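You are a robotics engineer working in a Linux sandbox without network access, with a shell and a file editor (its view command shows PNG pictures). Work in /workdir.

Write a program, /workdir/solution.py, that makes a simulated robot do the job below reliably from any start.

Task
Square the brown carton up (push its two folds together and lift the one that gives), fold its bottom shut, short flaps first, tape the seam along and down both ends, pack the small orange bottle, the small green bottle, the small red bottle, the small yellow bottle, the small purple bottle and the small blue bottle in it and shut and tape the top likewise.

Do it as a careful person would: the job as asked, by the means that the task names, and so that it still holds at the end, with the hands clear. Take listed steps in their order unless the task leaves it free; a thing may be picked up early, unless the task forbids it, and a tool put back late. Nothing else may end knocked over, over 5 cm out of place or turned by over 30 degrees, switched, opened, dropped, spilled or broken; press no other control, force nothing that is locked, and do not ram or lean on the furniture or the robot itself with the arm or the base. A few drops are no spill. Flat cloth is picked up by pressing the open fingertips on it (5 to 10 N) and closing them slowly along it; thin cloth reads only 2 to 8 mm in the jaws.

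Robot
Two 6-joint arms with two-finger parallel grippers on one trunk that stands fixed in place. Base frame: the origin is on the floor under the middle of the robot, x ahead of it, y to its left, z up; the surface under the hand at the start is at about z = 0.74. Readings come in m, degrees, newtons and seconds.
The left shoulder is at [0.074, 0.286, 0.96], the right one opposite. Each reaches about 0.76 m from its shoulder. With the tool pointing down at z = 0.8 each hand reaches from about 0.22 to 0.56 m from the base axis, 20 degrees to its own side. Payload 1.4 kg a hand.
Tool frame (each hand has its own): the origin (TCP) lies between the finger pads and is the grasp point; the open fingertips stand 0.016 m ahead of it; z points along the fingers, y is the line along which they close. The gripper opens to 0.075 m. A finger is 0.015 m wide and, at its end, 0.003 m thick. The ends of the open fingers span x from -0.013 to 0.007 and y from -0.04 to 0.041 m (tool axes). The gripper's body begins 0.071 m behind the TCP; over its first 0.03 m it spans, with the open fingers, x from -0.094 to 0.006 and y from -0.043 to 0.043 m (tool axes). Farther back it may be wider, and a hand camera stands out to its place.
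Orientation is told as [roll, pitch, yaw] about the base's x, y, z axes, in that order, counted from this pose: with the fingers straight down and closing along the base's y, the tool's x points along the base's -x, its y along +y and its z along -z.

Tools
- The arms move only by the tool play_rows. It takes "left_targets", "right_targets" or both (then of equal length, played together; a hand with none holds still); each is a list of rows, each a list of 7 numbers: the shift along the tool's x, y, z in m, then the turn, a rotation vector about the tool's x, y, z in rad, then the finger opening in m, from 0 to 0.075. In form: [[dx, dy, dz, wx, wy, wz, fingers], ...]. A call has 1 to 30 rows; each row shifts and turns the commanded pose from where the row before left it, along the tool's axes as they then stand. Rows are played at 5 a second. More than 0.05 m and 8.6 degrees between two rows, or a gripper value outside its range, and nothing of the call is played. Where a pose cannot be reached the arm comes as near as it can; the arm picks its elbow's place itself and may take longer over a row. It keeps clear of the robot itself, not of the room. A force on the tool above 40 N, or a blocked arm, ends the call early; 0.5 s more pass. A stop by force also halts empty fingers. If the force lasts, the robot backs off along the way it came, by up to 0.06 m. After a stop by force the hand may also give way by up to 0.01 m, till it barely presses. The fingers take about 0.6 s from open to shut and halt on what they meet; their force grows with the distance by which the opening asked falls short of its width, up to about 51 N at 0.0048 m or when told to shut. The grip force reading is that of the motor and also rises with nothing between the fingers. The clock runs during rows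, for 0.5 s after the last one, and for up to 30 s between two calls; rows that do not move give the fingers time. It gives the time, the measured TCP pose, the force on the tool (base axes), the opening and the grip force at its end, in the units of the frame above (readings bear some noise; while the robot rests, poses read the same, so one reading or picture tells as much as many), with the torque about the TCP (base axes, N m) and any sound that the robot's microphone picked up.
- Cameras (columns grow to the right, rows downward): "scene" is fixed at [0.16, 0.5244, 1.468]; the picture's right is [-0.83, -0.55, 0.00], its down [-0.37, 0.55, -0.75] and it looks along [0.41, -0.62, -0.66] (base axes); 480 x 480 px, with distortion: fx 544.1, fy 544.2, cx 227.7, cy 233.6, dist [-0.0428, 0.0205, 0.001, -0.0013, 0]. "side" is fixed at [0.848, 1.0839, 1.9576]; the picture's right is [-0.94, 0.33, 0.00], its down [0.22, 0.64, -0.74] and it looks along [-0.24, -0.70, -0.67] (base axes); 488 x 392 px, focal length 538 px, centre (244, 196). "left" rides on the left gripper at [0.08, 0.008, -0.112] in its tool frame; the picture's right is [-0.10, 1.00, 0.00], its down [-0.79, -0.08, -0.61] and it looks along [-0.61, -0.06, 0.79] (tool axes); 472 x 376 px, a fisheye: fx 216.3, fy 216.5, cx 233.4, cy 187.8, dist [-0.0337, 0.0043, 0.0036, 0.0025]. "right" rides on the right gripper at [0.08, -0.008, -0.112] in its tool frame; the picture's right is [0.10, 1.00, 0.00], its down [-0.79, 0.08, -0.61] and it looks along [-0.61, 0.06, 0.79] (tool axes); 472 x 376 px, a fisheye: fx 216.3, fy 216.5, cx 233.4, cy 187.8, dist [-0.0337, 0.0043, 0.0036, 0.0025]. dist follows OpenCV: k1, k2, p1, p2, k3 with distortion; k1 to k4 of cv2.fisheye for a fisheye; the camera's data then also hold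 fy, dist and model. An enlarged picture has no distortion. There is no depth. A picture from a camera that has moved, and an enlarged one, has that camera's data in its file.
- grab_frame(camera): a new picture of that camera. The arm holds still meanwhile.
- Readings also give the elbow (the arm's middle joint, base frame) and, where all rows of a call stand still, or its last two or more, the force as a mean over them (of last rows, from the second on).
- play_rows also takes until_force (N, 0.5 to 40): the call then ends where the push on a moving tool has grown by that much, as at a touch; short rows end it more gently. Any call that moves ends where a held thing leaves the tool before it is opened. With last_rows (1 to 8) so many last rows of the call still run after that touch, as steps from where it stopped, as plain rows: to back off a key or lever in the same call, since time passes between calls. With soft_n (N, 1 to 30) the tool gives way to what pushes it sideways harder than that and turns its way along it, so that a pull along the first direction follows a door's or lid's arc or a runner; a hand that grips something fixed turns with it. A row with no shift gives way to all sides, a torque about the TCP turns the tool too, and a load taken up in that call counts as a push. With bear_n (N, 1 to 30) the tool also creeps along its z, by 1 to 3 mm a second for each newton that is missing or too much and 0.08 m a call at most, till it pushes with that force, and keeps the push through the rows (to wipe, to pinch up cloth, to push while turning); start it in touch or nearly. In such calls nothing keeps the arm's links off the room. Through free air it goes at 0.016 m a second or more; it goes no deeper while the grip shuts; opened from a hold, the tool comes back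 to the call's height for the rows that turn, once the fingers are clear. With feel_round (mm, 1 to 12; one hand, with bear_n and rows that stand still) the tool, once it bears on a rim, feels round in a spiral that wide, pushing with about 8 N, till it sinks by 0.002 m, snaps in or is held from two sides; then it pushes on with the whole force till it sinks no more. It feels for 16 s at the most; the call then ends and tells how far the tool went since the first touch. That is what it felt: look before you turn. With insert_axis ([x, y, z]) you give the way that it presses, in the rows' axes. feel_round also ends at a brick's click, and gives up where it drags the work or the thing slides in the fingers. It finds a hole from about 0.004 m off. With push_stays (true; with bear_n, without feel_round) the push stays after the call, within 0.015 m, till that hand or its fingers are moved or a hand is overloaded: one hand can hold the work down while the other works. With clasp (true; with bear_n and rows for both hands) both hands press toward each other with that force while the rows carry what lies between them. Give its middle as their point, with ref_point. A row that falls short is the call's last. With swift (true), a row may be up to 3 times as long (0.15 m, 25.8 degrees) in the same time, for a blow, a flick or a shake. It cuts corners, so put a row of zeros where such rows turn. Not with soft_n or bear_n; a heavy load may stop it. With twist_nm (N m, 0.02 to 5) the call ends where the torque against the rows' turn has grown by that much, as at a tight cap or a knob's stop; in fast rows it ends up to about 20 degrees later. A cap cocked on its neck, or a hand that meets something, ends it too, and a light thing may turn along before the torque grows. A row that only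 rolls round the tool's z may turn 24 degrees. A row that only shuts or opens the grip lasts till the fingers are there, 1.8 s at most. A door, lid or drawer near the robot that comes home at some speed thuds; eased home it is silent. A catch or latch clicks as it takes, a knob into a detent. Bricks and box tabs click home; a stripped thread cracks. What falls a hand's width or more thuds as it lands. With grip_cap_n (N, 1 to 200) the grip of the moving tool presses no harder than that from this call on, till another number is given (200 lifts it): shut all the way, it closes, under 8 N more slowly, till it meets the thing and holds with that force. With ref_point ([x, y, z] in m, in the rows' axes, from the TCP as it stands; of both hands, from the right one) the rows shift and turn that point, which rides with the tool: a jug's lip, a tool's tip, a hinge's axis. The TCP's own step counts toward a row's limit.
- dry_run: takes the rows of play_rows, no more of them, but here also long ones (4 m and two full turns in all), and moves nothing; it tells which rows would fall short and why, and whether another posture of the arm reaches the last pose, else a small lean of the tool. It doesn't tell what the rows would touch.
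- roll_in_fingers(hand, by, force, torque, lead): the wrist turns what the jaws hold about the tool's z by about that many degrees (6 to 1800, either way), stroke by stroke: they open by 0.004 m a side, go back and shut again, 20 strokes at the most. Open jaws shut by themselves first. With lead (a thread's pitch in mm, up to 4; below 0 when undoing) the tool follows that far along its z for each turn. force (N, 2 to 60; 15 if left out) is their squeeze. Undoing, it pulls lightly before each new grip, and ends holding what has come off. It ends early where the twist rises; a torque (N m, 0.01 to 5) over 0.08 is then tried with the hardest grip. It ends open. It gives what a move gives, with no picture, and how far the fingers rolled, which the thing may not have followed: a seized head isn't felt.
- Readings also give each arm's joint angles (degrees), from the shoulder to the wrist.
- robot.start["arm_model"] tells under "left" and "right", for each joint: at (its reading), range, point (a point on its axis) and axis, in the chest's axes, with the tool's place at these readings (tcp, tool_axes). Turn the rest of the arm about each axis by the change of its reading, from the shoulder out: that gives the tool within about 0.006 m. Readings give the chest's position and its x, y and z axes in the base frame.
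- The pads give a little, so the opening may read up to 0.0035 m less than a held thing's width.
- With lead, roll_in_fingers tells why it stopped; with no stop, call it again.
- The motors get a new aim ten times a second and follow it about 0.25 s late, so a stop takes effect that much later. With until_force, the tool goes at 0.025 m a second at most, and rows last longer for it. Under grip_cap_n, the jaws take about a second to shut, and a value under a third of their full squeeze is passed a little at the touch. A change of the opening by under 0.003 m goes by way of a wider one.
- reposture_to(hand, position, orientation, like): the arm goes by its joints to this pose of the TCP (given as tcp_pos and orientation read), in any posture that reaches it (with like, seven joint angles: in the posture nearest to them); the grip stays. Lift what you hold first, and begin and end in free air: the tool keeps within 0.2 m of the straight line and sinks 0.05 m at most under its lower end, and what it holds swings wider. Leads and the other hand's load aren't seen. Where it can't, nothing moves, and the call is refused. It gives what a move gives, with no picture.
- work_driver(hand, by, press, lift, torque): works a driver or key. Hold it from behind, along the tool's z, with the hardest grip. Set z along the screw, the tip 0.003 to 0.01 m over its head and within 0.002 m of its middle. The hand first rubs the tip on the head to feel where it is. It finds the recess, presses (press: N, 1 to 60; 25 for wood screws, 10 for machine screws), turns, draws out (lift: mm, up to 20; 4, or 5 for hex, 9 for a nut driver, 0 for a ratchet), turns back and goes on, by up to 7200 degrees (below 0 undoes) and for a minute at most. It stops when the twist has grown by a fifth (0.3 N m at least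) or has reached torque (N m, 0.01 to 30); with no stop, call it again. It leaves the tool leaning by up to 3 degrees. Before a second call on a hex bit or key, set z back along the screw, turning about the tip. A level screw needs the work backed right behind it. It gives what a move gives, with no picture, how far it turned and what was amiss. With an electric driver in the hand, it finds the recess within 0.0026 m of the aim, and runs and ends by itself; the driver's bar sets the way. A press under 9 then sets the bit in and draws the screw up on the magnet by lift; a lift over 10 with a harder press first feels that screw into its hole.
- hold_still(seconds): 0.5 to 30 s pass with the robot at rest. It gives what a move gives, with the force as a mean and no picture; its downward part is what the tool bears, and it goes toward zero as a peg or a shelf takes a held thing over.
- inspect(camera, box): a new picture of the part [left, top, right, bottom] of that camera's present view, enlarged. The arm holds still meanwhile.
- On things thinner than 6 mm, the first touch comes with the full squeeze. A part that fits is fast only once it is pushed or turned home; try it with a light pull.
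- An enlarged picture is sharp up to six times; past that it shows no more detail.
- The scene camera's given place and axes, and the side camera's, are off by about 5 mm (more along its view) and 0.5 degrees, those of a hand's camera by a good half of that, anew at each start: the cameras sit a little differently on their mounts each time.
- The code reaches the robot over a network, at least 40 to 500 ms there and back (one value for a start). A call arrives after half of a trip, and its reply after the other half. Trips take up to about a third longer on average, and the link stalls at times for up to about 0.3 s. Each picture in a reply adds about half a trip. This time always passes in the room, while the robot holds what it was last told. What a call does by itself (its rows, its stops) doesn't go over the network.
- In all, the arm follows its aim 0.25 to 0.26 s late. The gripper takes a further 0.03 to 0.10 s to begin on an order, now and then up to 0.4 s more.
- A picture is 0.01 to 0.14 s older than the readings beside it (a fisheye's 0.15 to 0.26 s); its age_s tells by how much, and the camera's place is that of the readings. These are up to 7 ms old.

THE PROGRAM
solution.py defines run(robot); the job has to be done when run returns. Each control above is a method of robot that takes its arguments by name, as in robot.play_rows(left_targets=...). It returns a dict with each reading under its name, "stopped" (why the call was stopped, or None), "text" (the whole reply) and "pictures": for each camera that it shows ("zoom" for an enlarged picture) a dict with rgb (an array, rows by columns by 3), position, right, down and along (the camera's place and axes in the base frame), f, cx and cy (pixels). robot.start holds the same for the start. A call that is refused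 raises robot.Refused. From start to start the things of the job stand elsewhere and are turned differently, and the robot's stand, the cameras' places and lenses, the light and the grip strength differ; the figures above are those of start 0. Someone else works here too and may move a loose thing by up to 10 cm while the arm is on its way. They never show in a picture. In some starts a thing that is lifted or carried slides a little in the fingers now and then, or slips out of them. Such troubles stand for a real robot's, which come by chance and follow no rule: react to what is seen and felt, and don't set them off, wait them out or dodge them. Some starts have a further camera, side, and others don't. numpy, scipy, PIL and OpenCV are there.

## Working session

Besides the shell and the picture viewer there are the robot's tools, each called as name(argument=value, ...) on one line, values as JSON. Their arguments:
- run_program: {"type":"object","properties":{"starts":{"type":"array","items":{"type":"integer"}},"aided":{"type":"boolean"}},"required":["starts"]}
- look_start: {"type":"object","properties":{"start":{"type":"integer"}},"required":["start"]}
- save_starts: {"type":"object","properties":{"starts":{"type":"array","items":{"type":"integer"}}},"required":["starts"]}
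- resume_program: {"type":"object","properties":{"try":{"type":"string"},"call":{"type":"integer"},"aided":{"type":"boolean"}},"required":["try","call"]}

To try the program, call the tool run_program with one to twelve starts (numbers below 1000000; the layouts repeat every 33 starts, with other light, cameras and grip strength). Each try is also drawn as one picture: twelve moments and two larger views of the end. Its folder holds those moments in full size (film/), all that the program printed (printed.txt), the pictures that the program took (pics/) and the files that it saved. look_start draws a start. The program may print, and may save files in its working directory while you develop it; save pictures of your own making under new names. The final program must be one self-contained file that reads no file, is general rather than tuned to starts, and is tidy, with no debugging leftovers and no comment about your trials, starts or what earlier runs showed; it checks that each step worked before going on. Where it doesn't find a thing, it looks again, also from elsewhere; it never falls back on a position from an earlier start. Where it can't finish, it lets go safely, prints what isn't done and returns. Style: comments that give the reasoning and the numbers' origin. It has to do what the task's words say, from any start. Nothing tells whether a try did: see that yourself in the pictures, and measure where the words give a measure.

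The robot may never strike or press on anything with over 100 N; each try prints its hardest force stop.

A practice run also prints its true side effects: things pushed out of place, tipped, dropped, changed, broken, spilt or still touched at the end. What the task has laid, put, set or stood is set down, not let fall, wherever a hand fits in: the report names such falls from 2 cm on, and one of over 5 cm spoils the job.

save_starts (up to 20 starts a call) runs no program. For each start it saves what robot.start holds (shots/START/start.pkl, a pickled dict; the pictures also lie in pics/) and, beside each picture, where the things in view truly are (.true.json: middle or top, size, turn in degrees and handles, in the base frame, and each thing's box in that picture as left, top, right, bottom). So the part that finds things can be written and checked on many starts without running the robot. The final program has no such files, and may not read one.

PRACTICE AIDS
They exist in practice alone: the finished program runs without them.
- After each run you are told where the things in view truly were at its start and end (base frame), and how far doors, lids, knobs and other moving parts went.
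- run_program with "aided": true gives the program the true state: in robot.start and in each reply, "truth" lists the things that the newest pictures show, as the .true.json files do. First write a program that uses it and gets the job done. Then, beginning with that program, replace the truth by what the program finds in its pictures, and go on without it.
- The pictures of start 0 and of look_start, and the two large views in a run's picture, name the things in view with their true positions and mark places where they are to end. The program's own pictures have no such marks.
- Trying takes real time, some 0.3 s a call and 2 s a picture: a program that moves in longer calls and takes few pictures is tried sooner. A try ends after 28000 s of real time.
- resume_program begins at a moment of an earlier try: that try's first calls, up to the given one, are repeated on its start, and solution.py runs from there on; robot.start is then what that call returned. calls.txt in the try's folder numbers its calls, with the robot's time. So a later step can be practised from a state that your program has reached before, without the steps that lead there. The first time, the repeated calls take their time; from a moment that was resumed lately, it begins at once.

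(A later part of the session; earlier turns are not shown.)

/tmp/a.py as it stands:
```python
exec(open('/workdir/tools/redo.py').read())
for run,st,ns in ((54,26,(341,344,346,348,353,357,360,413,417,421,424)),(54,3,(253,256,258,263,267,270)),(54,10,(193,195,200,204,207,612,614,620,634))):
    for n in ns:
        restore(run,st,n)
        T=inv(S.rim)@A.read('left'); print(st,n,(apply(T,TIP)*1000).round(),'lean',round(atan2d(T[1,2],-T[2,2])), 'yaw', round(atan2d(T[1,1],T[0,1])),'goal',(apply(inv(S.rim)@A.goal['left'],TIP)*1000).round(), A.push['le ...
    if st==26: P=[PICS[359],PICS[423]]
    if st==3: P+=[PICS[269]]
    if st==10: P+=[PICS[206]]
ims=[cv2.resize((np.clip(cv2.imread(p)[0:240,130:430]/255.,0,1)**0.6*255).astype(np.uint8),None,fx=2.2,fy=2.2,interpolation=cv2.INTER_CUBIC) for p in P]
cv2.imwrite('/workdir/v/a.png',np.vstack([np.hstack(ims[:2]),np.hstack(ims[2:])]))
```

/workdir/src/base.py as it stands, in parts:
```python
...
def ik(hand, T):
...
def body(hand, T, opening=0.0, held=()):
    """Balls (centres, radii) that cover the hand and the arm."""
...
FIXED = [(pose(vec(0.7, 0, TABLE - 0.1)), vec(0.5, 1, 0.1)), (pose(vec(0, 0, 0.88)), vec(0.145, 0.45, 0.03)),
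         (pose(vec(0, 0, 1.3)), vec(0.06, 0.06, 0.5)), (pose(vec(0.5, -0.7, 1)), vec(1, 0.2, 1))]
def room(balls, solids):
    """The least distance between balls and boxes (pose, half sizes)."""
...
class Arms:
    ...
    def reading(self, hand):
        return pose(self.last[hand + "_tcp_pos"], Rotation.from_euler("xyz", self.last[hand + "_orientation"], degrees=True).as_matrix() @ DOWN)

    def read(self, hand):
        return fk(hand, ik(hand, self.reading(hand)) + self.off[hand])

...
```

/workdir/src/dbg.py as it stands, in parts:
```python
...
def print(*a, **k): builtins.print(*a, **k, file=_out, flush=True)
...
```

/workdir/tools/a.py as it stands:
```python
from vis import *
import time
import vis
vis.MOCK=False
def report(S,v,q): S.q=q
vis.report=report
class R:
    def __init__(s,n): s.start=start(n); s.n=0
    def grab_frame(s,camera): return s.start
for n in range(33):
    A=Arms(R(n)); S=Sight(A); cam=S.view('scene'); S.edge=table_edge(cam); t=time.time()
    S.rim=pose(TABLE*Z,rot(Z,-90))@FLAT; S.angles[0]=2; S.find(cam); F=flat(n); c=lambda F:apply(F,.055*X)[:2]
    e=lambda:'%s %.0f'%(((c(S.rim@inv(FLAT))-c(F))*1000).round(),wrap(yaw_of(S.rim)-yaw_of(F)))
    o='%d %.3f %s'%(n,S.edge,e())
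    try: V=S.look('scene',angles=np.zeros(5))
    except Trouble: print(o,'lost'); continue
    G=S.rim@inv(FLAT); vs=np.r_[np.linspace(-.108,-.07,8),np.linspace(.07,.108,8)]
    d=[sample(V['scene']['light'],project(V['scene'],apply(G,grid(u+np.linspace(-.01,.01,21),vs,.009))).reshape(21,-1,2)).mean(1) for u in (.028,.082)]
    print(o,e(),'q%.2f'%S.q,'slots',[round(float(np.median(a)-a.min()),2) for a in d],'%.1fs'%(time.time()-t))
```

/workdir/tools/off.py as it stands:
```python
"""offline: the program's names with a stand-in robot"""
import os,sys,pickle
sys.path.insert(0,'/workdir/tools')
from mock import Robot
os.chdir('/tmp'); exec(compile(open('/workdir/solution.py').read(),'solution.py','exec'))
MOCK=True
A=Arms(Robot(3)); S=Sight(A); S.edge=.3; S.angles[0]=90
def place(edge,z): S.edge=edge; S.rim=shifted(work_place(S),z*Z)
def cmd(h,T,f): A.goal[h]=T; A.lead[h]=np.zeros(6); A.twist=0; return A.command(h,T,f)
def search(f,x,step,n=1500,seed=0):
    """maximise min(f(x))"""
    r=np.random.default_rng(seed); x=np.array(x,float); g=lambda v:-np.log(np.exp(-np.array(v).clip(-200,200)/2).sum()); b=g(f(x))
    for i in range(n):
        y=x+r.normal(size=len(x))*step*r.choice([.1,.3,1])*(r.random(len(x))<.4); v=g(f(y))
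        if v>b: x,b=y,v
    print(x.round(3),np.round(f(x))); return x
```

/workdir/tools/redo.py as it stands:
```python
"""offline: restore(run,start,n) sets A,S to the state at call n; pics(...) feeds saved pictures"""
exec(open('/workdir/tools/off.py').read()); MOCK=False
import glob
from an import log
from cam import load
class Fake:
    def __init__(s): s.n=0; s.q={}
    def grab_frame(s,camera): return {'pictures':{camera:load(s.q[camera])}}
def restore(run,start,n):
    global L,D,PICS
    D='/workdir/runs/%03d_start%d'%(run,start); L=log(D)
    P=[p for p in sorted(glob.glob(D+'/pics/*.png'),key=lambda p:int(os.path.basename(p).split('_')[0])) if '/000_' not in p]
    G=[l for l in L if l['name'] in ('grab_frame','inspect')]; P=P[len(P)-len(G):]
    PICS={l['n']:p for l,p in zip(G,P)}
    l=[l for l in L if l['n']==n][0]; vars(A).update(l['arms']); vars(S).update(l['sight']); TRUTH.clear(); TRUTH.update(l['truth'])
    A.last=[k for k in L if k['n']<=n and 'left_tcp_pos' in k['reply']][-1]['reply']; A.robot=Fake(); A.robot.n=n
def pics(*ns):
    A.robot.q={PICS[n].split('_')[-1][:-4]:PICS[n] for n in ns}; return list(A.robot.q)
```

View /workdir/v/a.png

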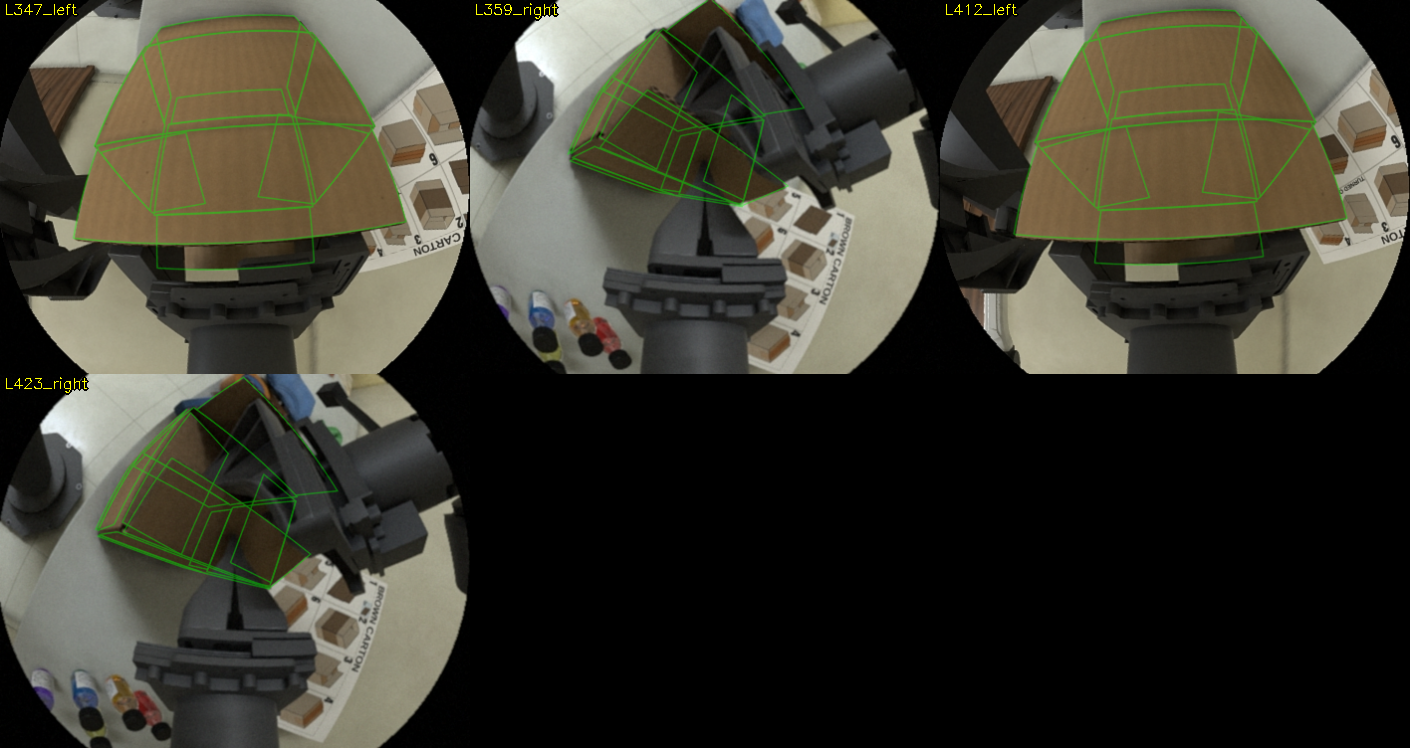

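```bash
cd /workdir/tools; python3 - < /tmp/a.py
```

```text
26 341 [-5. -2. -4.] lean 27 yaw -180 goal [ 1.  1. -1.] [-0. -0. -7.]
26 344 [ -3.  -1. -12.] lean 27 yaw -180 goal [ 0.  1. -6.] [-0. -0. -7.]
26 346 [-2. -8. -9.] lean 26 yaw -180 goal [-2. -0. -2.] [-0. -0. -7.]
26 348 [ -1.  -6. -10.] lean 25 yaw -180 goal [-2.  3. -4.] [-0. -0. -7.]
26 353 [-7. -4. -9.] lean 25 yaw -177 goal [-8.  4. -4.] [ 0.7 -1.7 -7. ]
26 357 [-9. 10. -6.] lean 27 yaw -173 goal [-11.   7.  -4.] [ 1.1 -3.2 -7. ]
26 360 [-9.  7. -6.] lean 26 yaw -174 goal [-11.  11.  -4.] [ 1.1 -3.4 -7. ]
26 413 [ 1. -3. -8.] lean 27 yaw -180 goal [-1.  1.  3.] [-0. -0. -7.]
26 417 [-3.  3. -8.] lean 27 yaw -179 goal [-6.  6.  3.] [ 0.4 -1.7 -7. ]
26 421 [-3.  7. -7.] lean 28 yaw -180 goal [-6.  5.  3.] [ 0.9 -3.2 -7. ]
26 424 [ -4.   1. -10.] lean 27 yaw -179 goal [-7.  5.  3.] [-0. -0. -6.]
3 253 [-1. -4. -1.] lean 27 yaw -180 goal [ 1. -1.  5.] [-0. -0. -7.]
3 256 [  0.  -5. -10.] lean 27 yaw -179 goal [ 1. -1. -0.] [-0. -0. -7.]
3 258 [ -0.  -5. -11.] lean 27 yaw -179 goal [-0. -1. -0.] [-0. -0. -7.]
3 263 [ -9.  -4. -12.] lean 27 yaw -177 goal [-10.  -1.  -0.] [ 0.9 -1.7 -7. ]
3 267 [-11.   9.  -9.] lean 29 yaw -176 goal [-12.   2.  -0.] [ 1.4 -2.8 -7. ]
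3 270 [-10.   1. -12.] lean 27 yaw -176 goal [-12.   4.  -0.] [-0. -0. -6.]
10 193 [-2. -4. -8.] lean 27 yaw -179 goal [ 1. -0. -0.] [-0. -0. -7.]
10 195 [-2. -5. -9.] lean 27 yaw -179 goal [ 1. -0. -0.] [-0. -0. -7.]
10 200 [ -6.  -2. -11.] lean 27 yaw -176 goal [-5.  1. -0.] [ 0.8 -1.7 -7. ]
10 204 [-7.  6. -9.] lean 29 yaw -176 goal [-8.  1. -0.] [ 1.3 -2.7 -7. ]
10 207 [ -9.   2. -11.] lean 28 yaw -176 goal [-9.  2. -0.] [ 1.3 -2.7 -7. ]
10 612 [-7. -1. -1.] lean 28 yaw 180 goal [-4. -1. -1.] [-0. -0. -7.]
10 614 [-7. -1. -4.] lean 28 yaw 180 goal [-4. -1. -7.] [-0. -0. -7.]
10 620 [-8. -1. -4.] lean 29 yaw 180 goal [ -5.  -1. -24.] [-0. -0. -7.]
10 634 [-9.  0. -4.] lean 29 yaw -178 goal [ -7.  -2. -24.] [ 1.3 -2.9 -7. ]
```

View /workdir/v/a.png

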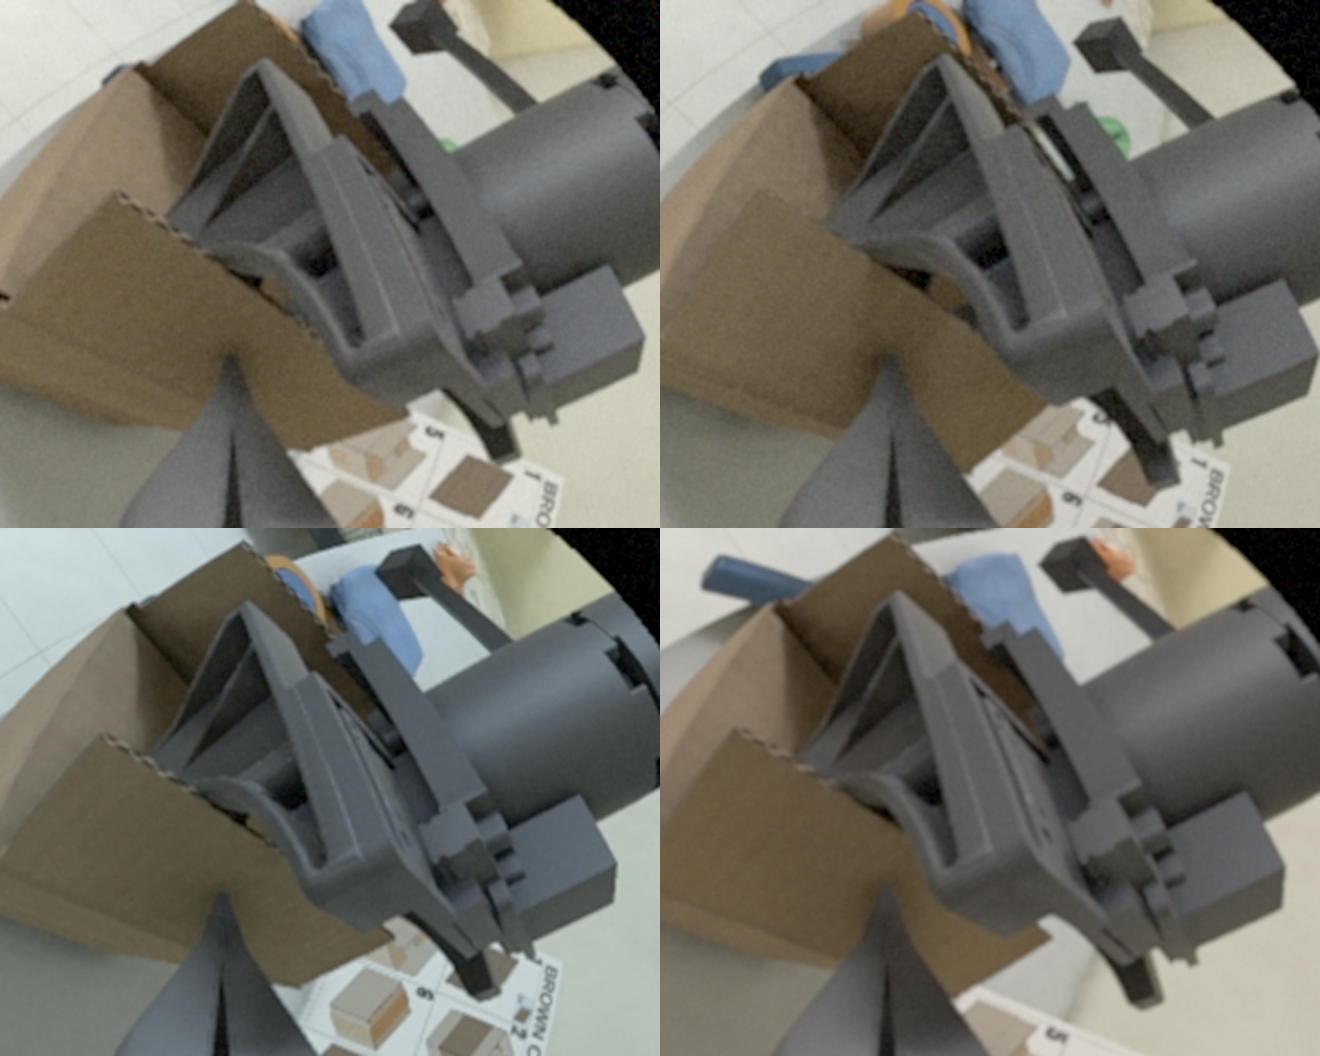

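```bash
cd /workdir; tools/o 54 26 "== 1" 170 | sed -n '1,/== 1raised/p' | grep -E "^( spot [a-z]|Trou|!!|end|arc|planted|dragged| tight| limit| >)" | sed -E 's/\| C \[([^]]*)\] (y-?[0-9]+)/C \1 \2/'; echo; tools/o 54 26 "^held" 170 | sed -n '1,/== 3/p' | sed -E 's/\| C \[([^]]*)\] (y-?[0-9]+) t90/C \1 \2/; s/\| G.*//; s/[lr]B90//g' | paste -sd' ' | sed 's/ roll/\nroll/g; s/ > heard://g'
```

```text
 spot orange [ .365 -.136 .856] [ .488 -.255 .74 ] .017
 spot yellow [ .446 -.201 .854] [ .458 -.33 .74 ] .018
 spot red [ .476 -.102 .848] [ .548 -.27 .74 ] .017
 spot green [ .565 -.192 .849] [ .578 -.21 .74 ] .018
dragged #83 | l e(5 7 -1; 1 -1 0) F(-3.4 1.8 4.6) | r e(5 -5 4; -1 -1 -1) F(-4.5 -2.7 5.8) C .496 .133 .742 y-89 t0 W2
planted #100 | l e(-8 10 -1; 2 1 0) F(-3.7 2.6 7.3) | r e(-7 -4 -1; -1 2 0) F(-.5 -2.0 8.5) C .5 .132 .745 y-90 t2 W2
arc #105 | l e(28 -7 23; -3 -6 2) F(.7 .6 -.5) | r e(-2 -2 -4; 0 1 0) F(1.5 .1 11.3) C .491 .134 .745 y-93 t2 W2
arc #107 | l e(22 2 12; -1 -5 2) F(-1.4 1.7 .7) | r e(-2 -2 -4; 0 1 0) F(3.5 1.4 12.3) C .491 .134 .745 y-93 t2 W2
arc #109 | l e(4 7 -8; 0 -1 1) F(-1.9 1.3 1.6) | r e(-2 -2 -4; 0 1 0) F(.6 -.2 12.3) C .491 .134 .745 y-93 t2 W2
arc #112 | l e(-3 5 -4; 0 0 0) F(1.0 -1.3 -1.5) | r e(0 -3 -4; 0 1 0) F(.6 1.5 13.4) C .491 .134 .745 y-93 t2 W2
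arc #125 | l e(31 -12 25; -3 -7 2) F(-.1 .6 -1.2) | r e(-10 -4 -2; 0 2 0) F(.6 -2.9 16.1) C .491 .133 .745 y-93 t2 W2
arc #127 | l e(21 0 11; -1 -4 2) F(-1.4 1.5 .1) | r e(-10 -4 -2; 0 3 0) F(1.6 -1.4 15.7) C .491 .133 .745 y-93 t2 W2
arc #129 | l e(6 3 -3; 0 -1 1) F(-1.3 .2 .8) | r e(-10 -4 -2; 0 3 0) F(-.8 -2.1 17.0) C .491 .133 .745 y-93 t2 W2
arc #132 | l e(-2 1 -4; 1 0 0) F(.4 -.3 -.3) | r e(-9 -4 -2; 0 2 0) F(-2.3 -2.4 16.6) C .491 .133 .745 y-93 t2 W2
arc #145 | l e(31 -10 23; -3 -7 2) F(-.5 .3 -1.1) | r e(-10 -4 -2; 0 3 0) F(1.2 -2.9 17.0) C .491 .133 .745 y-94 t2 W2
arc #147 | l e(22 -1 13; -1 -4 1) F(-1.7 1.6 .0) | r e(-10 -4 -2; 0 3 0) F(.3 -2.5 16.4) C .491 .133 .745 y-94 t2 W2
arc #149 | l e(6 2 -3; 0 -1 1) F(-1.4 1.3 .7) | r e(-10 -4 -2; 0 3 0) F(.7 -2.0 16.6) C .491 .133 .745 y-94 t2 W2
arc #152 | l e(-1 2 -4; 1 0 0) F(1.8 -.7 -.7) | r e(-8 -4 -2; 0 3 0) F(-.6 -3.1 16.3) C .491 .133 .745 y-94 t2 W2
arc #165 | l e(33 -10 24; -3 -7 2) F(-.6 1.0 .3) | r e(-10 -4 -2; 0 3 0) F(1.4 -3.0 14.8) C .491 .132 .745 y-94 t2 W2
arc #167 | l e(22 -2 13; -1 -5 2) F(-1.2 .1 -.1) | r e(-10 -4 -1; 0 3 0) F(1.5 -3.1 16.1) C .491 .132 .745 y-94 t2 W2
arc #169 | l e(6 3 -5; 0 -1 1) F(-1.4 1.0 -.1) | r e(-10 -4 -2; 0 3 0) F(-.9 -2.8 17.3) C .491 .132 .745 y-94 t2 W2
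arc #172 | l e(0 2 -4; 0 0 0) F(1.5 -1.4 .7) | r e(-9 -4 -2; 0 2 0) F(-3.6 -3.0 19.0) C .491 .132 .745 y-94 t2 W2
!! 184 stopped in row 4 (right hand): the force on the tool passed its limit at 40 N (the readings are from after the stop); th []
Trouble: the force on the tool passed its limit at 40 N (the readings are from after the stop).
end #184 | l e(-0 0 0; 0 0 0) F(-.1 .4 -.8) | r e(-0 0 0; 0 0 0) F(.3 .8 -.5) C .491 .132 .742 y-95 t0 W2
planted #208 | l e(-5 6 -2; 1 1 0) F(-3.4 1.6 7.9) | r e(-5 -5 0; -1 1 0) F(-2.3 -2.3 8.9) C .492 .129 .745 y-98 t2 W2
arc #213 | l e(-1 1 -5; 0 0 0) F(-5.3 1.3 -4.4) | r e(-2 -2 -3; 0 1 0) F(1.2 -1.2 14.4) C .482 .137 .747 y-100 t3 bB-30 W2
arc #215 | l e(-2 0 -6; 0 1 0) F(-5.0 1.1 -1.3) | r e(-2 -2 -4; 0 2 0) F(2.3 1.2 11.0) C .482 .137 .745 y-100 t2 bB-76 W2
arc #217 | l e(-4 3 -8; 1 1 0) F(-4.9 1.4 1.7) | r e(-1 -2 -4; 0 1 0) F(1.7 -.2 13.4) C .482 .137 .745 y-100 t2 bB-117 W2
arc #220 | l e(4 0 0; 0 -1 0) F(.8 .0 -.6) | r e(-0 -3 -4; 0 2 0) F(-.8 .0 12.5) C .482 .137 .745 y-100 t2 bB-59 W2

held #468 | l e(-0 0 2; 0 0 0) F(-.7 1.0 -.8) | r e(-2 -3 4; 0 0 0) F(-.1 -1.3 16.7) w73.9 C .393 .088 .858 y-164 bB90 W86 fB90    refind None .89 .84  refind None .89 .86  refind None .89 .84  look#470 sl q0.89 K(.400 .035 .920; -165) 86 90 90 85 89 err(-4 3 0; -1) [-.5 1.3 -1. 3.8 .5 -3.1]  gun [-.013 .005 . ] -1 lifted #480 | l e(5 0 2; 0 0 0) F(.3 .9 -5.0) w21.8 C .393 .089 .858 y-164 bB90 W86 fB90     look#482 sr q0.82 K(.400 .038 .920; -166) 86 90 90 87 90 err(-4 4 -1; -2) [-1. -.3 -.5 2.8 -.8 -1.8]  twist 489 18
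roll [-85. 3. -57.] #489 | l e(9 5 3; 0 -1 1) F(-5.5 .5 -4.4) w21.8 C .393 .09 .858 y-164 bB90 W86 fB90     twist 490 20 !! 490 stopped in row 8 (left hand): the arm was blocked; the commanded pose is now the measured one []  twist 491 20 !! 491 stopped in row 4 (left hand): the arm was blocked; the commanded pose is now the measured one []
roll [-91. 8. -34.] #491 | l e(-0 0 0; 0 0 0) F(-.3 -1.0 -2.7) w21.8 C .393 .09 .858 y-164 bB87 W86 fB88  rB89   rip  twist 492 18
roll [-54. -3. 29.] #492 | l e(41 7 39; -3 -9 4) F(-.8 .5 -5.4) w21.8 C .393 .088 .858 y-164 bB88 W86 fB90     snap  twist 493 18
roll [-66. -6. 21.] #493 | l e(30 1 3; -3 -6 3) F(.2 .6 -6.0) w21.8 C .393 .089 .858 y-164 bB89 W86 fB90   
roll [-54. -6. 19.] #494 | l e(17 -2 -3; -2 -4 1) F(-1.2 -.1 -4.6) w21.8 C .393 .089 .858 y-164 bB89 W86 fB90   
roll [-64. 3. 15.] #495 | l e(1 4 -1; 0 0 1) F(-1.9 .1 2.4) w21.8 C .393 .089 .858 y-164 bB90 W86 fB90     rip
roll [-48. 4. 15.] #496 | l e(2 5 -1; 0 0 1) F(-2.2 -.4 2.1) w21.8 C .393 .089 .858 y-164 bB90 W86 fB90     rip
roll [-5. 3. 13.] #500 | l e(4 4 -3; 0 0 2) F(-1.9 1.2 .6) w21.8 C .393 .087 .858 y-164 bB90 W86 fB90     rip rip rip
roll [38. . 11.] #501 | l e(8 2 -5; 0 -1 2) F(-2.5 .7 -3.3) w21.8 C .394 .087 .858 y-164 bB90 W86 fB90     rip
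roll [86. -8. 7.] #503 | l e(21 -3 -9; 0 -7 2) F(-2.7 .4 -2.8) w21.8 C .394 .087 .859 y-164 bB90 W86 fB90   
roll [91. -3. 8.] #509 | l e(6 -2 -6; 0 -8 2) F(-3.4 -.6 -4.3) w21.8 C .393 .088 .858 y-164 bB90 W86 fB90     snap rip
roll [106. -3. 10.] #510 | l e(5 -2 2; 0 -8 2) F(-3.4 .0 -4.7) w21.8 C .393 .088 .858 y-164 bB90 W86 fB90   
roll [94. -5. .] #511 | l e(-4 -7 12; -1 -6 1) F(2.1 .9 -1.6) w21.8 C .393 .088 .858 y-164 bB90 W86 fB90   
roll [56. 9. 21.] #512 | l e(-41 -1 39; -2 4 -7) F(.4 .0 -3.4) w21.8 C .393 .088 .858 y-164 bB90 W86 fB90   
roll [41. 15. 5.] #513 | l e(-56 1 50; -3 12 -7) F(-1.1 -.4 .3) w21.8 C .393 .088 .858 y-164 bB90 W86 fB90     snap rip
roll [27. 8. -.] #514 | l e(-68 -10 67; -4 21 -6) F(-1.3 1.7 6.6) w21.8 C .393 .089 .858 y-164 bB90 W86 fB90     rip
roll [ 67. -20. -6.] #515 | l e(-42 -31 76; -5 15 -1) F(.6 -.4 9.2) w22.4 C .393 .089 .858 y-164 bB90 W87 fB90     rip
roll [ 82. -23. -7.] #516 | l e(-46 -35 77; -6 13 -1) F(-1.6 1.1 11.3) w23.0 C .393 .089 .858 y-164 bB90 W87 fB90   
roll [168. -26. -77.] #517 | l e(14 -23 9; -2 -3 0) F(.1 -.6 -3.5) w21.8 C .393 .089 .858 y-164 bB90 W87 fB90     snap
roll [189. -23. -88.] #518 | l e(9 -21 1; -2 -2 0) F(-3.4 -.4 -4.0) w21.8 C .393 .089 .858 y-164 bB90 W87 fB90   
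roll [211. -24. -89.] #519 | l e(12 -22 2; -2 -2 0) F(.2 -.5 -3.2) w21.8 C .393 .089 .858 y-164 bB90 W87 fB90    put #529 | l e(1 -1 -4; 0 0 0) F(.4 -.1 2.6) w59.8 C .393 .089 .858 y-164 fB90  W87   heard rip rip snap rip rip rip rip rip rip snap rip snap rip rip rip snap  refind None .85 .84  refind None .85 .82  refind None .85 .81  look#536 sr q0.85 K(.400 .037 .920; -165) 86 90 90 86 88 err(-4 3 0; -1) [-1. -.1 -.8 3.6 -1.5 -2. ] == 3turn_over @537 t=1006
```

```bash
cd /workdir; tools/o 54 26 "== 4" 150 | grep -v "spot#" | head -30 | sed -E 's/\| C \[([^]]*)\] (y-?[0-9]+)/C \1 \2/; s/ [lrbf]B(90|89)//g'; tools/o 54 10 "== 4" 150 | grep -E "packed|^down|stow" | sed -E 's/\| C \[([^]]*)\] (y-?[0-9]+)/C \1 \2/; s/ [lrbf]B(90|89)//g'
```

```text
== 4pack @582 t=1085
 look#586 sr q0.95 K(.423 .021 .869; -157) 93 1 3 0 2 90 90 90 90 err(-5 5 1; 0) [-.5 1.3 -1.4 2.9 -1.9 -2.2]
gripped orange #593 | r e(0 1 -2; 0 0 0) F(-.3 -.4 1.9) w31.7 C .404 .067 .805 y23 t90 W87
 stow (-.055 -.031) [-5. 10.] -40 [-2.5 2.5] -4
 tight travel right 10 [array([ 5. 19. 459. 152.]) array([ 32. 105. 257. 92.])]
 look#598 sr q0.92 K(.423 .021 .868; -157) 93 0 2 -1 2 90 90 90 90 err(-5 5 1; 0) [-.5 1.1 -1.7 3.6 -1.6 -2.2]
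 look#600 r q0.83 K(.423 .018 .868; -157) 93 0 2 -1 2 90 90 90 90 err(-6 1 1; 0) [-.4 .8 -1.9 3.7 -1.7 -2.2]
in #605 | r e(3 3 13; 1 -2 0) F(-1.1 -1.9 -1.5) w31.7 C .404 .067 .805 y23 t90 W87
in #606 | r e(4 0 1; 0 -2 0) F(-.2 1.0 6.8) w31.7 C .404 .07 .806 y23 t91 bT-5 W87 fT-2
in #607 | r e(3 -2 8; 0 -3 -1) F(.4 1.9 3.5) w31.7 C .41 .074 .812 y21 t92 bT-5 W87 fT-3
down #608 | r e(3 -1 7; 0 -3 -1) F(-1.4 .9 10.2) w31.7 C .416 .078 .808 y20 t92 bT-8 W87 fT-3
 packed o(22 -51 -98; t84)
gripped green #621 | r e(-1 1 -3; 0 0 0) F(1.5 .6 .2) w31.8 C .394 .12 .805 y10 t90 W87
 stow (-.055 .031) [ 7.5 10. ] 80 [5. 2.5] 6
 look#626 sr q0.85 K(.401 .068 .868; -169) 93 1 2 0 1 90 90 90 90 err(-7 3 1; 1) [-.7 .9 -1.6 3.8 -1. -2.5]
 look#628 r q0.79 K(.401 .067 .869; -169) 93 0 2 -1 0 90 90 90 90 err(-6 2 1; 1) [-.6 .8 -1.7 3.8 -1.3 -2.5]
in #633 | r e(1 2 12; 1 -1 0) F(-3.3 -2.1 -1.9) w31.8 C .394 .12 .805 y10 t90 W87
in #634 | r e(2 -4 18; 0 -1 0) F(.1 -.6 11.0) w31.8 C .391 .122 .805 y12 t90 W87
in #635 | r e(-8 2 10; 1 0 0) F(.2 .5 .2) w31.8 C .396 .126 .804 y13 t90 W87
down #636 | r e(3 24 4; 5 -1 1) F(-1.6 -.9 8.3) w31.8 C .394 .132 .804 y13 t85 W87
 packed o(16 -14 -98; t82) g(-62 -1 -67; t1)
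gripped red #649 | r e(-0 0 -1; 0 0 0) F(-2.8 -.8 -.2) w31.5 C .397 .136 .805 y8 t90 W87
 stow (.055 -.031) [-7.5 -2.5] 0 [-5. .] 3
 look#654 sr q0.79 K(.402 .085 .869; -172) 92 0 2 -2 1 90 90 90 90 err(-5 5 1; 0) [-.5 1.1 -1.6 3.7 -1.3 -1.8]
 limit right [ 52. 61. -. 91. 101. 43.]
 look#656 r q0.9 K(.401 .081 .869; -172) 92 -1 2 -2 1 90 90 90 90 err(-6 1 1; 0) [-.4 1.1 -1.7 4. -1.3 -2.1]
 limit right [ 52. 61. 11. 91. 101. 43.]
 limit right [ 52. 61. 11. 91. 101. 43.]
 limit right [ 52. 61. 11. 91. 101. 43.]
 limit right [ 52. 61. 11. 91. 101. 43.]
 stow (-.055 -.031) [-5. 10.] -40 [-2.5 2.5] -3
down #390 | r e(2 1 6; 0 -2 0) F(-2.4 -.9 11.8) w31.5 C .384 .081 .806 y21 t90 bT-8 W86
 packed o(-43 -42 -67; t0)
 stow (-.055 .031) [ 5. 10.] 80 [2.5 5. ] 4
down #413 | r e(-1 16 9; 5 1 0) F(-.2 1.3 10.6) w31.5 C .386 .094 .804 y16 t87 W86
 packed o(-30 -44 -68; t0) g(-40 2 -68; t0)
 stow (.055 -.031) [-7.5 . ] 0 [-5. .] 4
down #436 | r e(0 -4 -2; -1 0 0) F(-.5 -.7 5.6) w31.5 C .385 .095 .804 y14 t90 W86
 packed o(-32 -40 -68; t0) g(-46 5 -68; t0) r(70 -30 -67; t0)
 stow (.055 .031) [10. -7.5] 20 [ 7.5 -2.5] 4
down #462 | r e(1 -1 3; 0 0 0) F(1.4 .2 5.4) w31.9 C .385 .095 .804 y14 t90 W86
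 packed o(-29 -39 -68; t0) g(-46 4 -68; t0) r(73 -27 -67; t0) y(60 31 -67; t0)
 stow (0 -.031) [-7.5 . ] -20 [-5. 2.5] 5
down #487 | r e(-1 1 0; 0 -1 1) F(-1.5 -.2 7.4) w31.5 C .382 .092 .804 y17 t90 bT-3 W86
 packed o(-34 -37 -68; t0) g(-46 7 -68; t0) r(68 -34 -67; t0) y(61 25 -67; t0) p(8 -34 -71; t0)
 stow (0 .027) [5. 5.] 80 [5. 2.5] 9
down #514 | r e(1 8 2; 2 0 0) F(1.6 -.6 5.4) w31.5 C .384 .091 .804 y14 t90 W86 fT-3
 packed o(-31 -37 -68; t0) g(-44 7 -68; t0) r(71 -31 -67; t0) y(62 28 -68; t0) p(11 -33 -72; t0) b(13 17 -72; t0)
```

```bash
cd /workdir; tools/o 54 10 "== 5" 170 | head -9 | sed -E 's/ [lrbf]B(90|89)//g'; tools/o 54 10 "== 6" 170 | head -6| sed -E 's/ [lrbf][BT](90|89)//g'; tools/o 54 26 "== 1" 170 | grep -E "^in #" | head -2; cd tools; cat > /tmp/a.py <<'EOF'
exec(open('/workdir/tools/redo.py').read())
for run,st,n,h in ((54,10,530,'right'),(54,10,751,'left'),(54,10,752,'left'),(54,26,490,'left'),(54,26,500,'left'),(54,26,501,'left'),(54,26,503,'left'),(54,26,511,'left'),(54,10,282,'left')):
    restore(run,st,n)
    B=body(h,A.goal[h],A.grip[h]); d=[room((B[0][i:i+1],B[1][i:i+1]),FIXED[1:3]) for i in range(len(B[1]))]; i=np.argmin(d)
    print(st,n,h,'goal q',ik(h,A.goal[h]).round(),'read',ik(h,A.reading(h)).round(),'cmd',ik(h,A.cmd[h]).round(),'sag',A.sag[h].round(1),'ball',i,B[0][i].round(3),round(d[i],3))
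EOF
python3 - < /tmp/a.py
```

```text
== 5shut @519 t=915
 look#523 sr q0.92 K(.417 .036 .869; -166) 93 0 -2 0 -3 90 90 90 90 err(16 -1 2; 0) [-1.4 1.2 -2.7 .1 -1.4 -. ]
 look#526 sl q0.87 K(.418 .036 .869; -167) 92 -1 1 -1 -4 90 90 90 90 err(18 0 2; -1) [-.9 -1.7 1. -2.8 -1.2 -2. ]
pinched #529 | l e(2 -3 1; 0 0 1) F(-.8 -.2 -.2) w2.7 | C [.39 .096 .804] y11 t90 W86 rT7
!! 530 ["right arm can: row 28 (row 28: the arm would meet the robot's body; short by .004 m and .0 degrees)"]
Trouble: a pose was out of reach.
end #530 | l e(2 -3 1; 0 0 1) F(-1.9 .8 .8) w2.7 | r e(-0 0 0; 0 0 0) F(.3 -.2 .9) w74.5 | C [.39 .096 .804] y11 t90 W86 rT7
 refind None .95 .95
 look#540 s q0.95 K(.420 .040 .869; -169) 93 -1 1 -1 -2 90 90 90 90 err(17 0 2; 0)
== 6return_gun @748 t=1314
 gun [.009 .004 . ] -1
!! 752 ["left hrm can: row 1 (row 1: the arm would meet the robot's body; short by .008 m and 1.0 degrees)"]
Trouble: a pose was out of reach.
end #752 | l e(-0 0 0; 0 0 0) F(.2 .0 .7) w59.7 | r e(-4 2 5; 0 1 0) F(-.1 .3 .9) w74.5 | C [.376 .077 .804] y24 t90 W86
 refind None .91 .92
in #103 | l e(5 -2 4; 0 -2 0) F(-1.9 -1.3 -.9) | r e(-1 -4 -4; 0 0 0) F(-.7 -.3 12.9) | C [.488 .133 .745] y-92 t2 W2
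in #211 | l e(6 -2 4; 0 -1 0) F(-1.9 -.2 .0) | r e(-1 -3 -4; -1 1 0) F(.0 -1.0 12.4) | C [.481 .137 .745] y-100 t2 W2
10 530 right goal q [ 75.  13. 139. -12. 137. -44.] read [ 76.  11. 142. -11. 139. -44.] cmd [-17. -10. 111.  70.  87. -23.] sag [ 0.1  0.2 -0.3 -0.2 -0.2  0.1] ball 0 [ 0.181 -0.003  0.941] 0.017
10 751 left goal q [ 35.   6. 141.  30. 115.  83.] read [ 36.   8. 141.  31. 117.  85.] cmd [ 33.   0. 134.  45. 117.  82.] sag [ 0.  -0.4 -0.4  0.6 -0.2 -0.4] ball 3 [0.187 0.104 0.874] 0.026
10 752 left goal q [ 30.  14. 144.  16. 115.  78.] read [ 36.   8. 141.  31. 117.  85.] cmd [ 36.   8. 142.  31. 117.  85.] sag [-0.1 -0.7 -0.4  0.8 -0.1 -0.4] ball 3 [0.2   0.119 0.833] 0.041
26 490 left goal q [ 52. -33. 155. -32.  67. -15.] read [ 52. -35. 157. -35.  67. -13.] cmd [ 51. -31. 158. -53.  70. -18.] sag [ 0.2 -0.3 -0.1 -0.1 -0.   0.7] ball 13 [0.147 0.058 1.123] 0.071
26 500 left goal q [ 21. -10. 125. -25.  36.   5.] read [ 22. -11. 127. -30.  37.   8.] cmd [ 36. -27. 141. -20.  52.  -5.] sag [ 0.2 -0.3 -0.1 -0.1 -0.   0.7] ball 32 [0.058 0.301 1.09 ] 0.12
26 501 left goal q [ 14.   6. 110. -26.  28.  15.] read [ 14.   4. 113. -31.  30.  17.] cmd [ 22.  -9. 126. -27.  37.   8.] sag [ 0.2 -0.3 -0.1 -0.1 -0.   0.7] ball 32 [0.092 0.292 1.091] 0.121
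26 503 left goal q [  5.  43.  71. -24.  19.  52.] read [  5.  40.  76. -35.  21.  53.] cmd [  6.  39.  78. -33.  21.  47.] sag [ 0.2 -0.3 -0.1 -0.1 -0.   0.7] ball 32 [0.17  0.29  1.056] 0.088
26 511 left goal q [  4.  53.  60. -23.  18.  52.] read [  5.  45.  72. -38.  19.  57.] cmd [  4.  45.  68. -30.  20.  53.] sag [ 0.2 -0.3 -0.1 -0.1 -0.   0.7] ball 32 [0.185 0.292 1.039] 0.075
10 282 left goal q [ 62. -24. 137. -23.  90. -12.] read [ 62. -24. 138. -23.  93. -13.] cmd [ 64. -23. 142. -36. 100. -21.] sag [ 0.3  0.1 -0.   0.5  0.5  0.2] ball 22 [0.152 0.124 1.192] 0.076
```

```bash
cd /workdir; tools/o 54 7 "== 1" 170 | grep -v "^ spot#" | sed -n '6,14p;/dragged/,$p' | sed -E 's/\| C \[([^]]*)\] (y-?[0-9]+)/C \1 \2/' | head -52
```

```text
 spot green [ .517 -.234 .848] [ .537 -.285 .74 ] .019
down #40 | r e(-8 1 -1; 0 2 0) F(-.2 -.3 9.6) w31.6 C .516 .222 .742 y-89 t0 W2
gripped orange #55 | r e(1 -1 4; 0 0 0) F(.1 .0 -.3) w31.6 C .516 .222 .742 y-89 t0 W2
 spot orange [ .54 -.028 .878] [ .582 -.345 .74 ] .014
 tight travel right 25 [array([ 40. 14. 168. 45.]) array([ 27. 18. 464. 118.])]
!! 58 stopped in row 1 (right hand): the held thing left the tool; the commanded pose is now the measured one []
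Trouble: the held thing left the tool.
end #58 | l e(-0 0 0; 0 0 0) F(.9 .6 -.1) w75.2 | r e(-0 0 0; 0 0 0) F(.5 -.5 -.5) C .516 .222 .742 y-89 t0 W2
 refind None .97 .97
dragged #140 | l e(2 3 2; 0 0 0) F(-2.1 3.4 6.3) | r e(1 0 1; 0 0 0) F(1.9 2.1 7.2) C .55 .143 .742 y-90 t0 W2
 look#145 slr q0.96 K(.487 .082 .746; -91) 2 0 0 3 0 err(-1 -6 0; 0) [ .6 .2 -. .2 .3 -2.1] [-.8 .7 .1 .8 -.3 -1.1]
 look#151 lr q0.9 K(.486 .081 .746; -91) 2 0 0 3 0 err(-3 -7 0; 0) [ .7 .2 -.1 .3 .3 -2.6] [-.7 .5 -. 1.2 -.1 -1. ]
planted #155 | l e(-6 5 0; 1 1 0) F(-3.8 1.7 8.0) | r e(-6 -2 -1; -1 2 0) F(-1.9 -1.8 7.5) C .552 .141 .745 y-92 t2 W2
 twist 158 19
in #158 | l e(3 0 2; 0 -1 0) F(-4.0 -1.3 .9) | r e(-2 -4 -5; 0 1 0) F(-.5 -.6 11.4) C .541 .139 .745 y-94 t2 W2
 twist 159 22
arc #160 | l e(-3 4 -10; 1 1 0) F(-4.1 -.7 -5.0) | r e(-1 -1 -2; 0 1 0) F(2.7 .7 10.0) C .546 .141 .748 y-95 t4 bB-21 bT-3 W2 fT3
 twist 161 22
!! 162 stopped in row 20 (right hand): the arm was blocked (hand on something outside); the commanded pose is now the measured []
 twist 163 22
!! 164 stopped in row 4 (right hand): the arm was blocked (hand on something outside); the commanded pose is now the measured o []
Trouble: the arm was blocked (hand on something outside).
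end #164 | l e(-0 0 0; 0 0 0) F(-.4 -.8 1.0) | r e(-0 0 0; 0 0 0) F(.8 -.6 .3) C .563 .141 .744 y-97 t1 bB-40 W2
 refind None .97 .97
 look#173 s q0.97 K(.492 .088 .746; -101) 2 0 0 -27 0 err(-0 -6 0; 0)
 look#178 slr q0.96 K(.492 .089 .745; -101) 2 0 0 -29 0 err(0 -6 -1; 0) [ .6 -. -.3 .9 -.1 -2.3] [-.8 .6 -.1 1.1 .1 -.4]
gripped blue #191 | r e(4 -1 6; 0 -1 0) F(-1.9 -.3 .2) w31.6 C .564 .137 .742 y-101 t0 bB-31 W2
 spot blue [ .594 -.255 .858] [ .447 -.42 .74 ] .015
down #197 | r e(-4 0 0; 0 2 0) F(-.6 .5 6.7) w31.6 C .564 .137 .742 y-101 t0 bB-31 W2
 look#205 lr q0.94 K(.490 .089 .746; -101) 2 0 0 -29 0 err(-2 -6 0; 0) [ .7 .2 -.4 .8 -.2 -2.4] [-.7 .7 -.1 1.2 -.1 -.6]
dragged #208 | l e(-2 4 0; 1 1 0) F(3.7 .4 6.4) | r e(4 -2 0; 0 0 -1) F(-5.1 -.7 4.8) C .551 .143 .742 y-89 t0 bB-31 W2
 look#213 slr q0.95 K(.487 .079 .746; -87) 2 0 0 -29 0 err(-1 -6 0; 0) [ .6 .5 -.5 .6 -.1 -2.4] [-.7 .8 -.1 1.1 -. -.6]
 look#219 lr q0.86 K(.487 .079 .746; -87) 2 0 0 -30 0 err(-1 -7 0; 0) [ .7 .5 -.6 .7 .1 -2.7] [-.7 .6 -.2 1.3 .2 -.2]
 twist 223 20
arc #224 | l e(9 -1 7; 0 -3 1) F(-6.4 .8 -.2) | r e(-12 -5 -5; -1 3 0) F(.2 -1.3 14.5) C .549 .143 .745 y-87 t2 bB-68 W2
 twist 225 20
arc #226 | l e(-12 -1 -4; 0 1 0) F(-8.8 1.9 3.0) | r e(-12 -5 -5; -1 3 0) F(-1.0 -2.3 13.6) C .549 .143 .745 y-87 t2 bB-74 W2
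 twist 227 20
arc #228 | l e(-31 2 -20; 2 6 -1) F(-8.7 .4 3.3) | r e(-10 -5 -6; 0 3 0) F(.4 -2.9 17.1) C .55 .143 .744 y-88 t2 bB-83 W2
 twist 230 18
 parted 232 7 28
arc #232 | l e(-4 4 -6; 1 0 0) F(.3 .0 -.7) | r e(-9 -6 -6; 0 2 0) F(-3.4 -1.5 15.9) C .551 .144 .745 y-88 t2 bB-49 W2
 look#239 lr q0.88 K(.488 .080 .746; -89) 2 0 0 -48 0 err(-3 -7 0; -1) [ .8 .4 -.4 .7 .3 -2.5] [-1. .7 -.2 1.8 .3 -.1]
 look#245 lr q0.88 K(.488 .080 .746; -89) 2 0 0 -48 0 err(-3 -7 0; -1) [ .8 .3 -.3 .6 .2 -2.6] [-1. .5 -.3 1.9 .2 -.1]
 twist 249 21
!! 250 ['left hrm can: row 4 (row 4: the arm would meet the other arm; short by .006 m and 1.0 degrees)']
Trouble: a pose was out of reach.
end #250 | l e(-0 0 0; 0 0 0) F(-2.2 1.1 -1.5) | r e(-0 0 0; 0 0 0) F(-.9 -2.0 15.2) C .552 .144 .745 y-88 t2 bB-66 W2
 twist 254 19
 refind None .97 .97
 look#260 s q0.97 K(.489 .082 .746; -91) 2 0 0 -41 0 err(-2 -6 0; 0)
 look#265 slr q0.96 K(.490 .082 .746; -91) 2 0 0 -47 0 err(-1 -6 0; 0) [ .7 . -.6 1.1 -. -2.2] [-.9 .6 -.5 1.7 . -.3]
```

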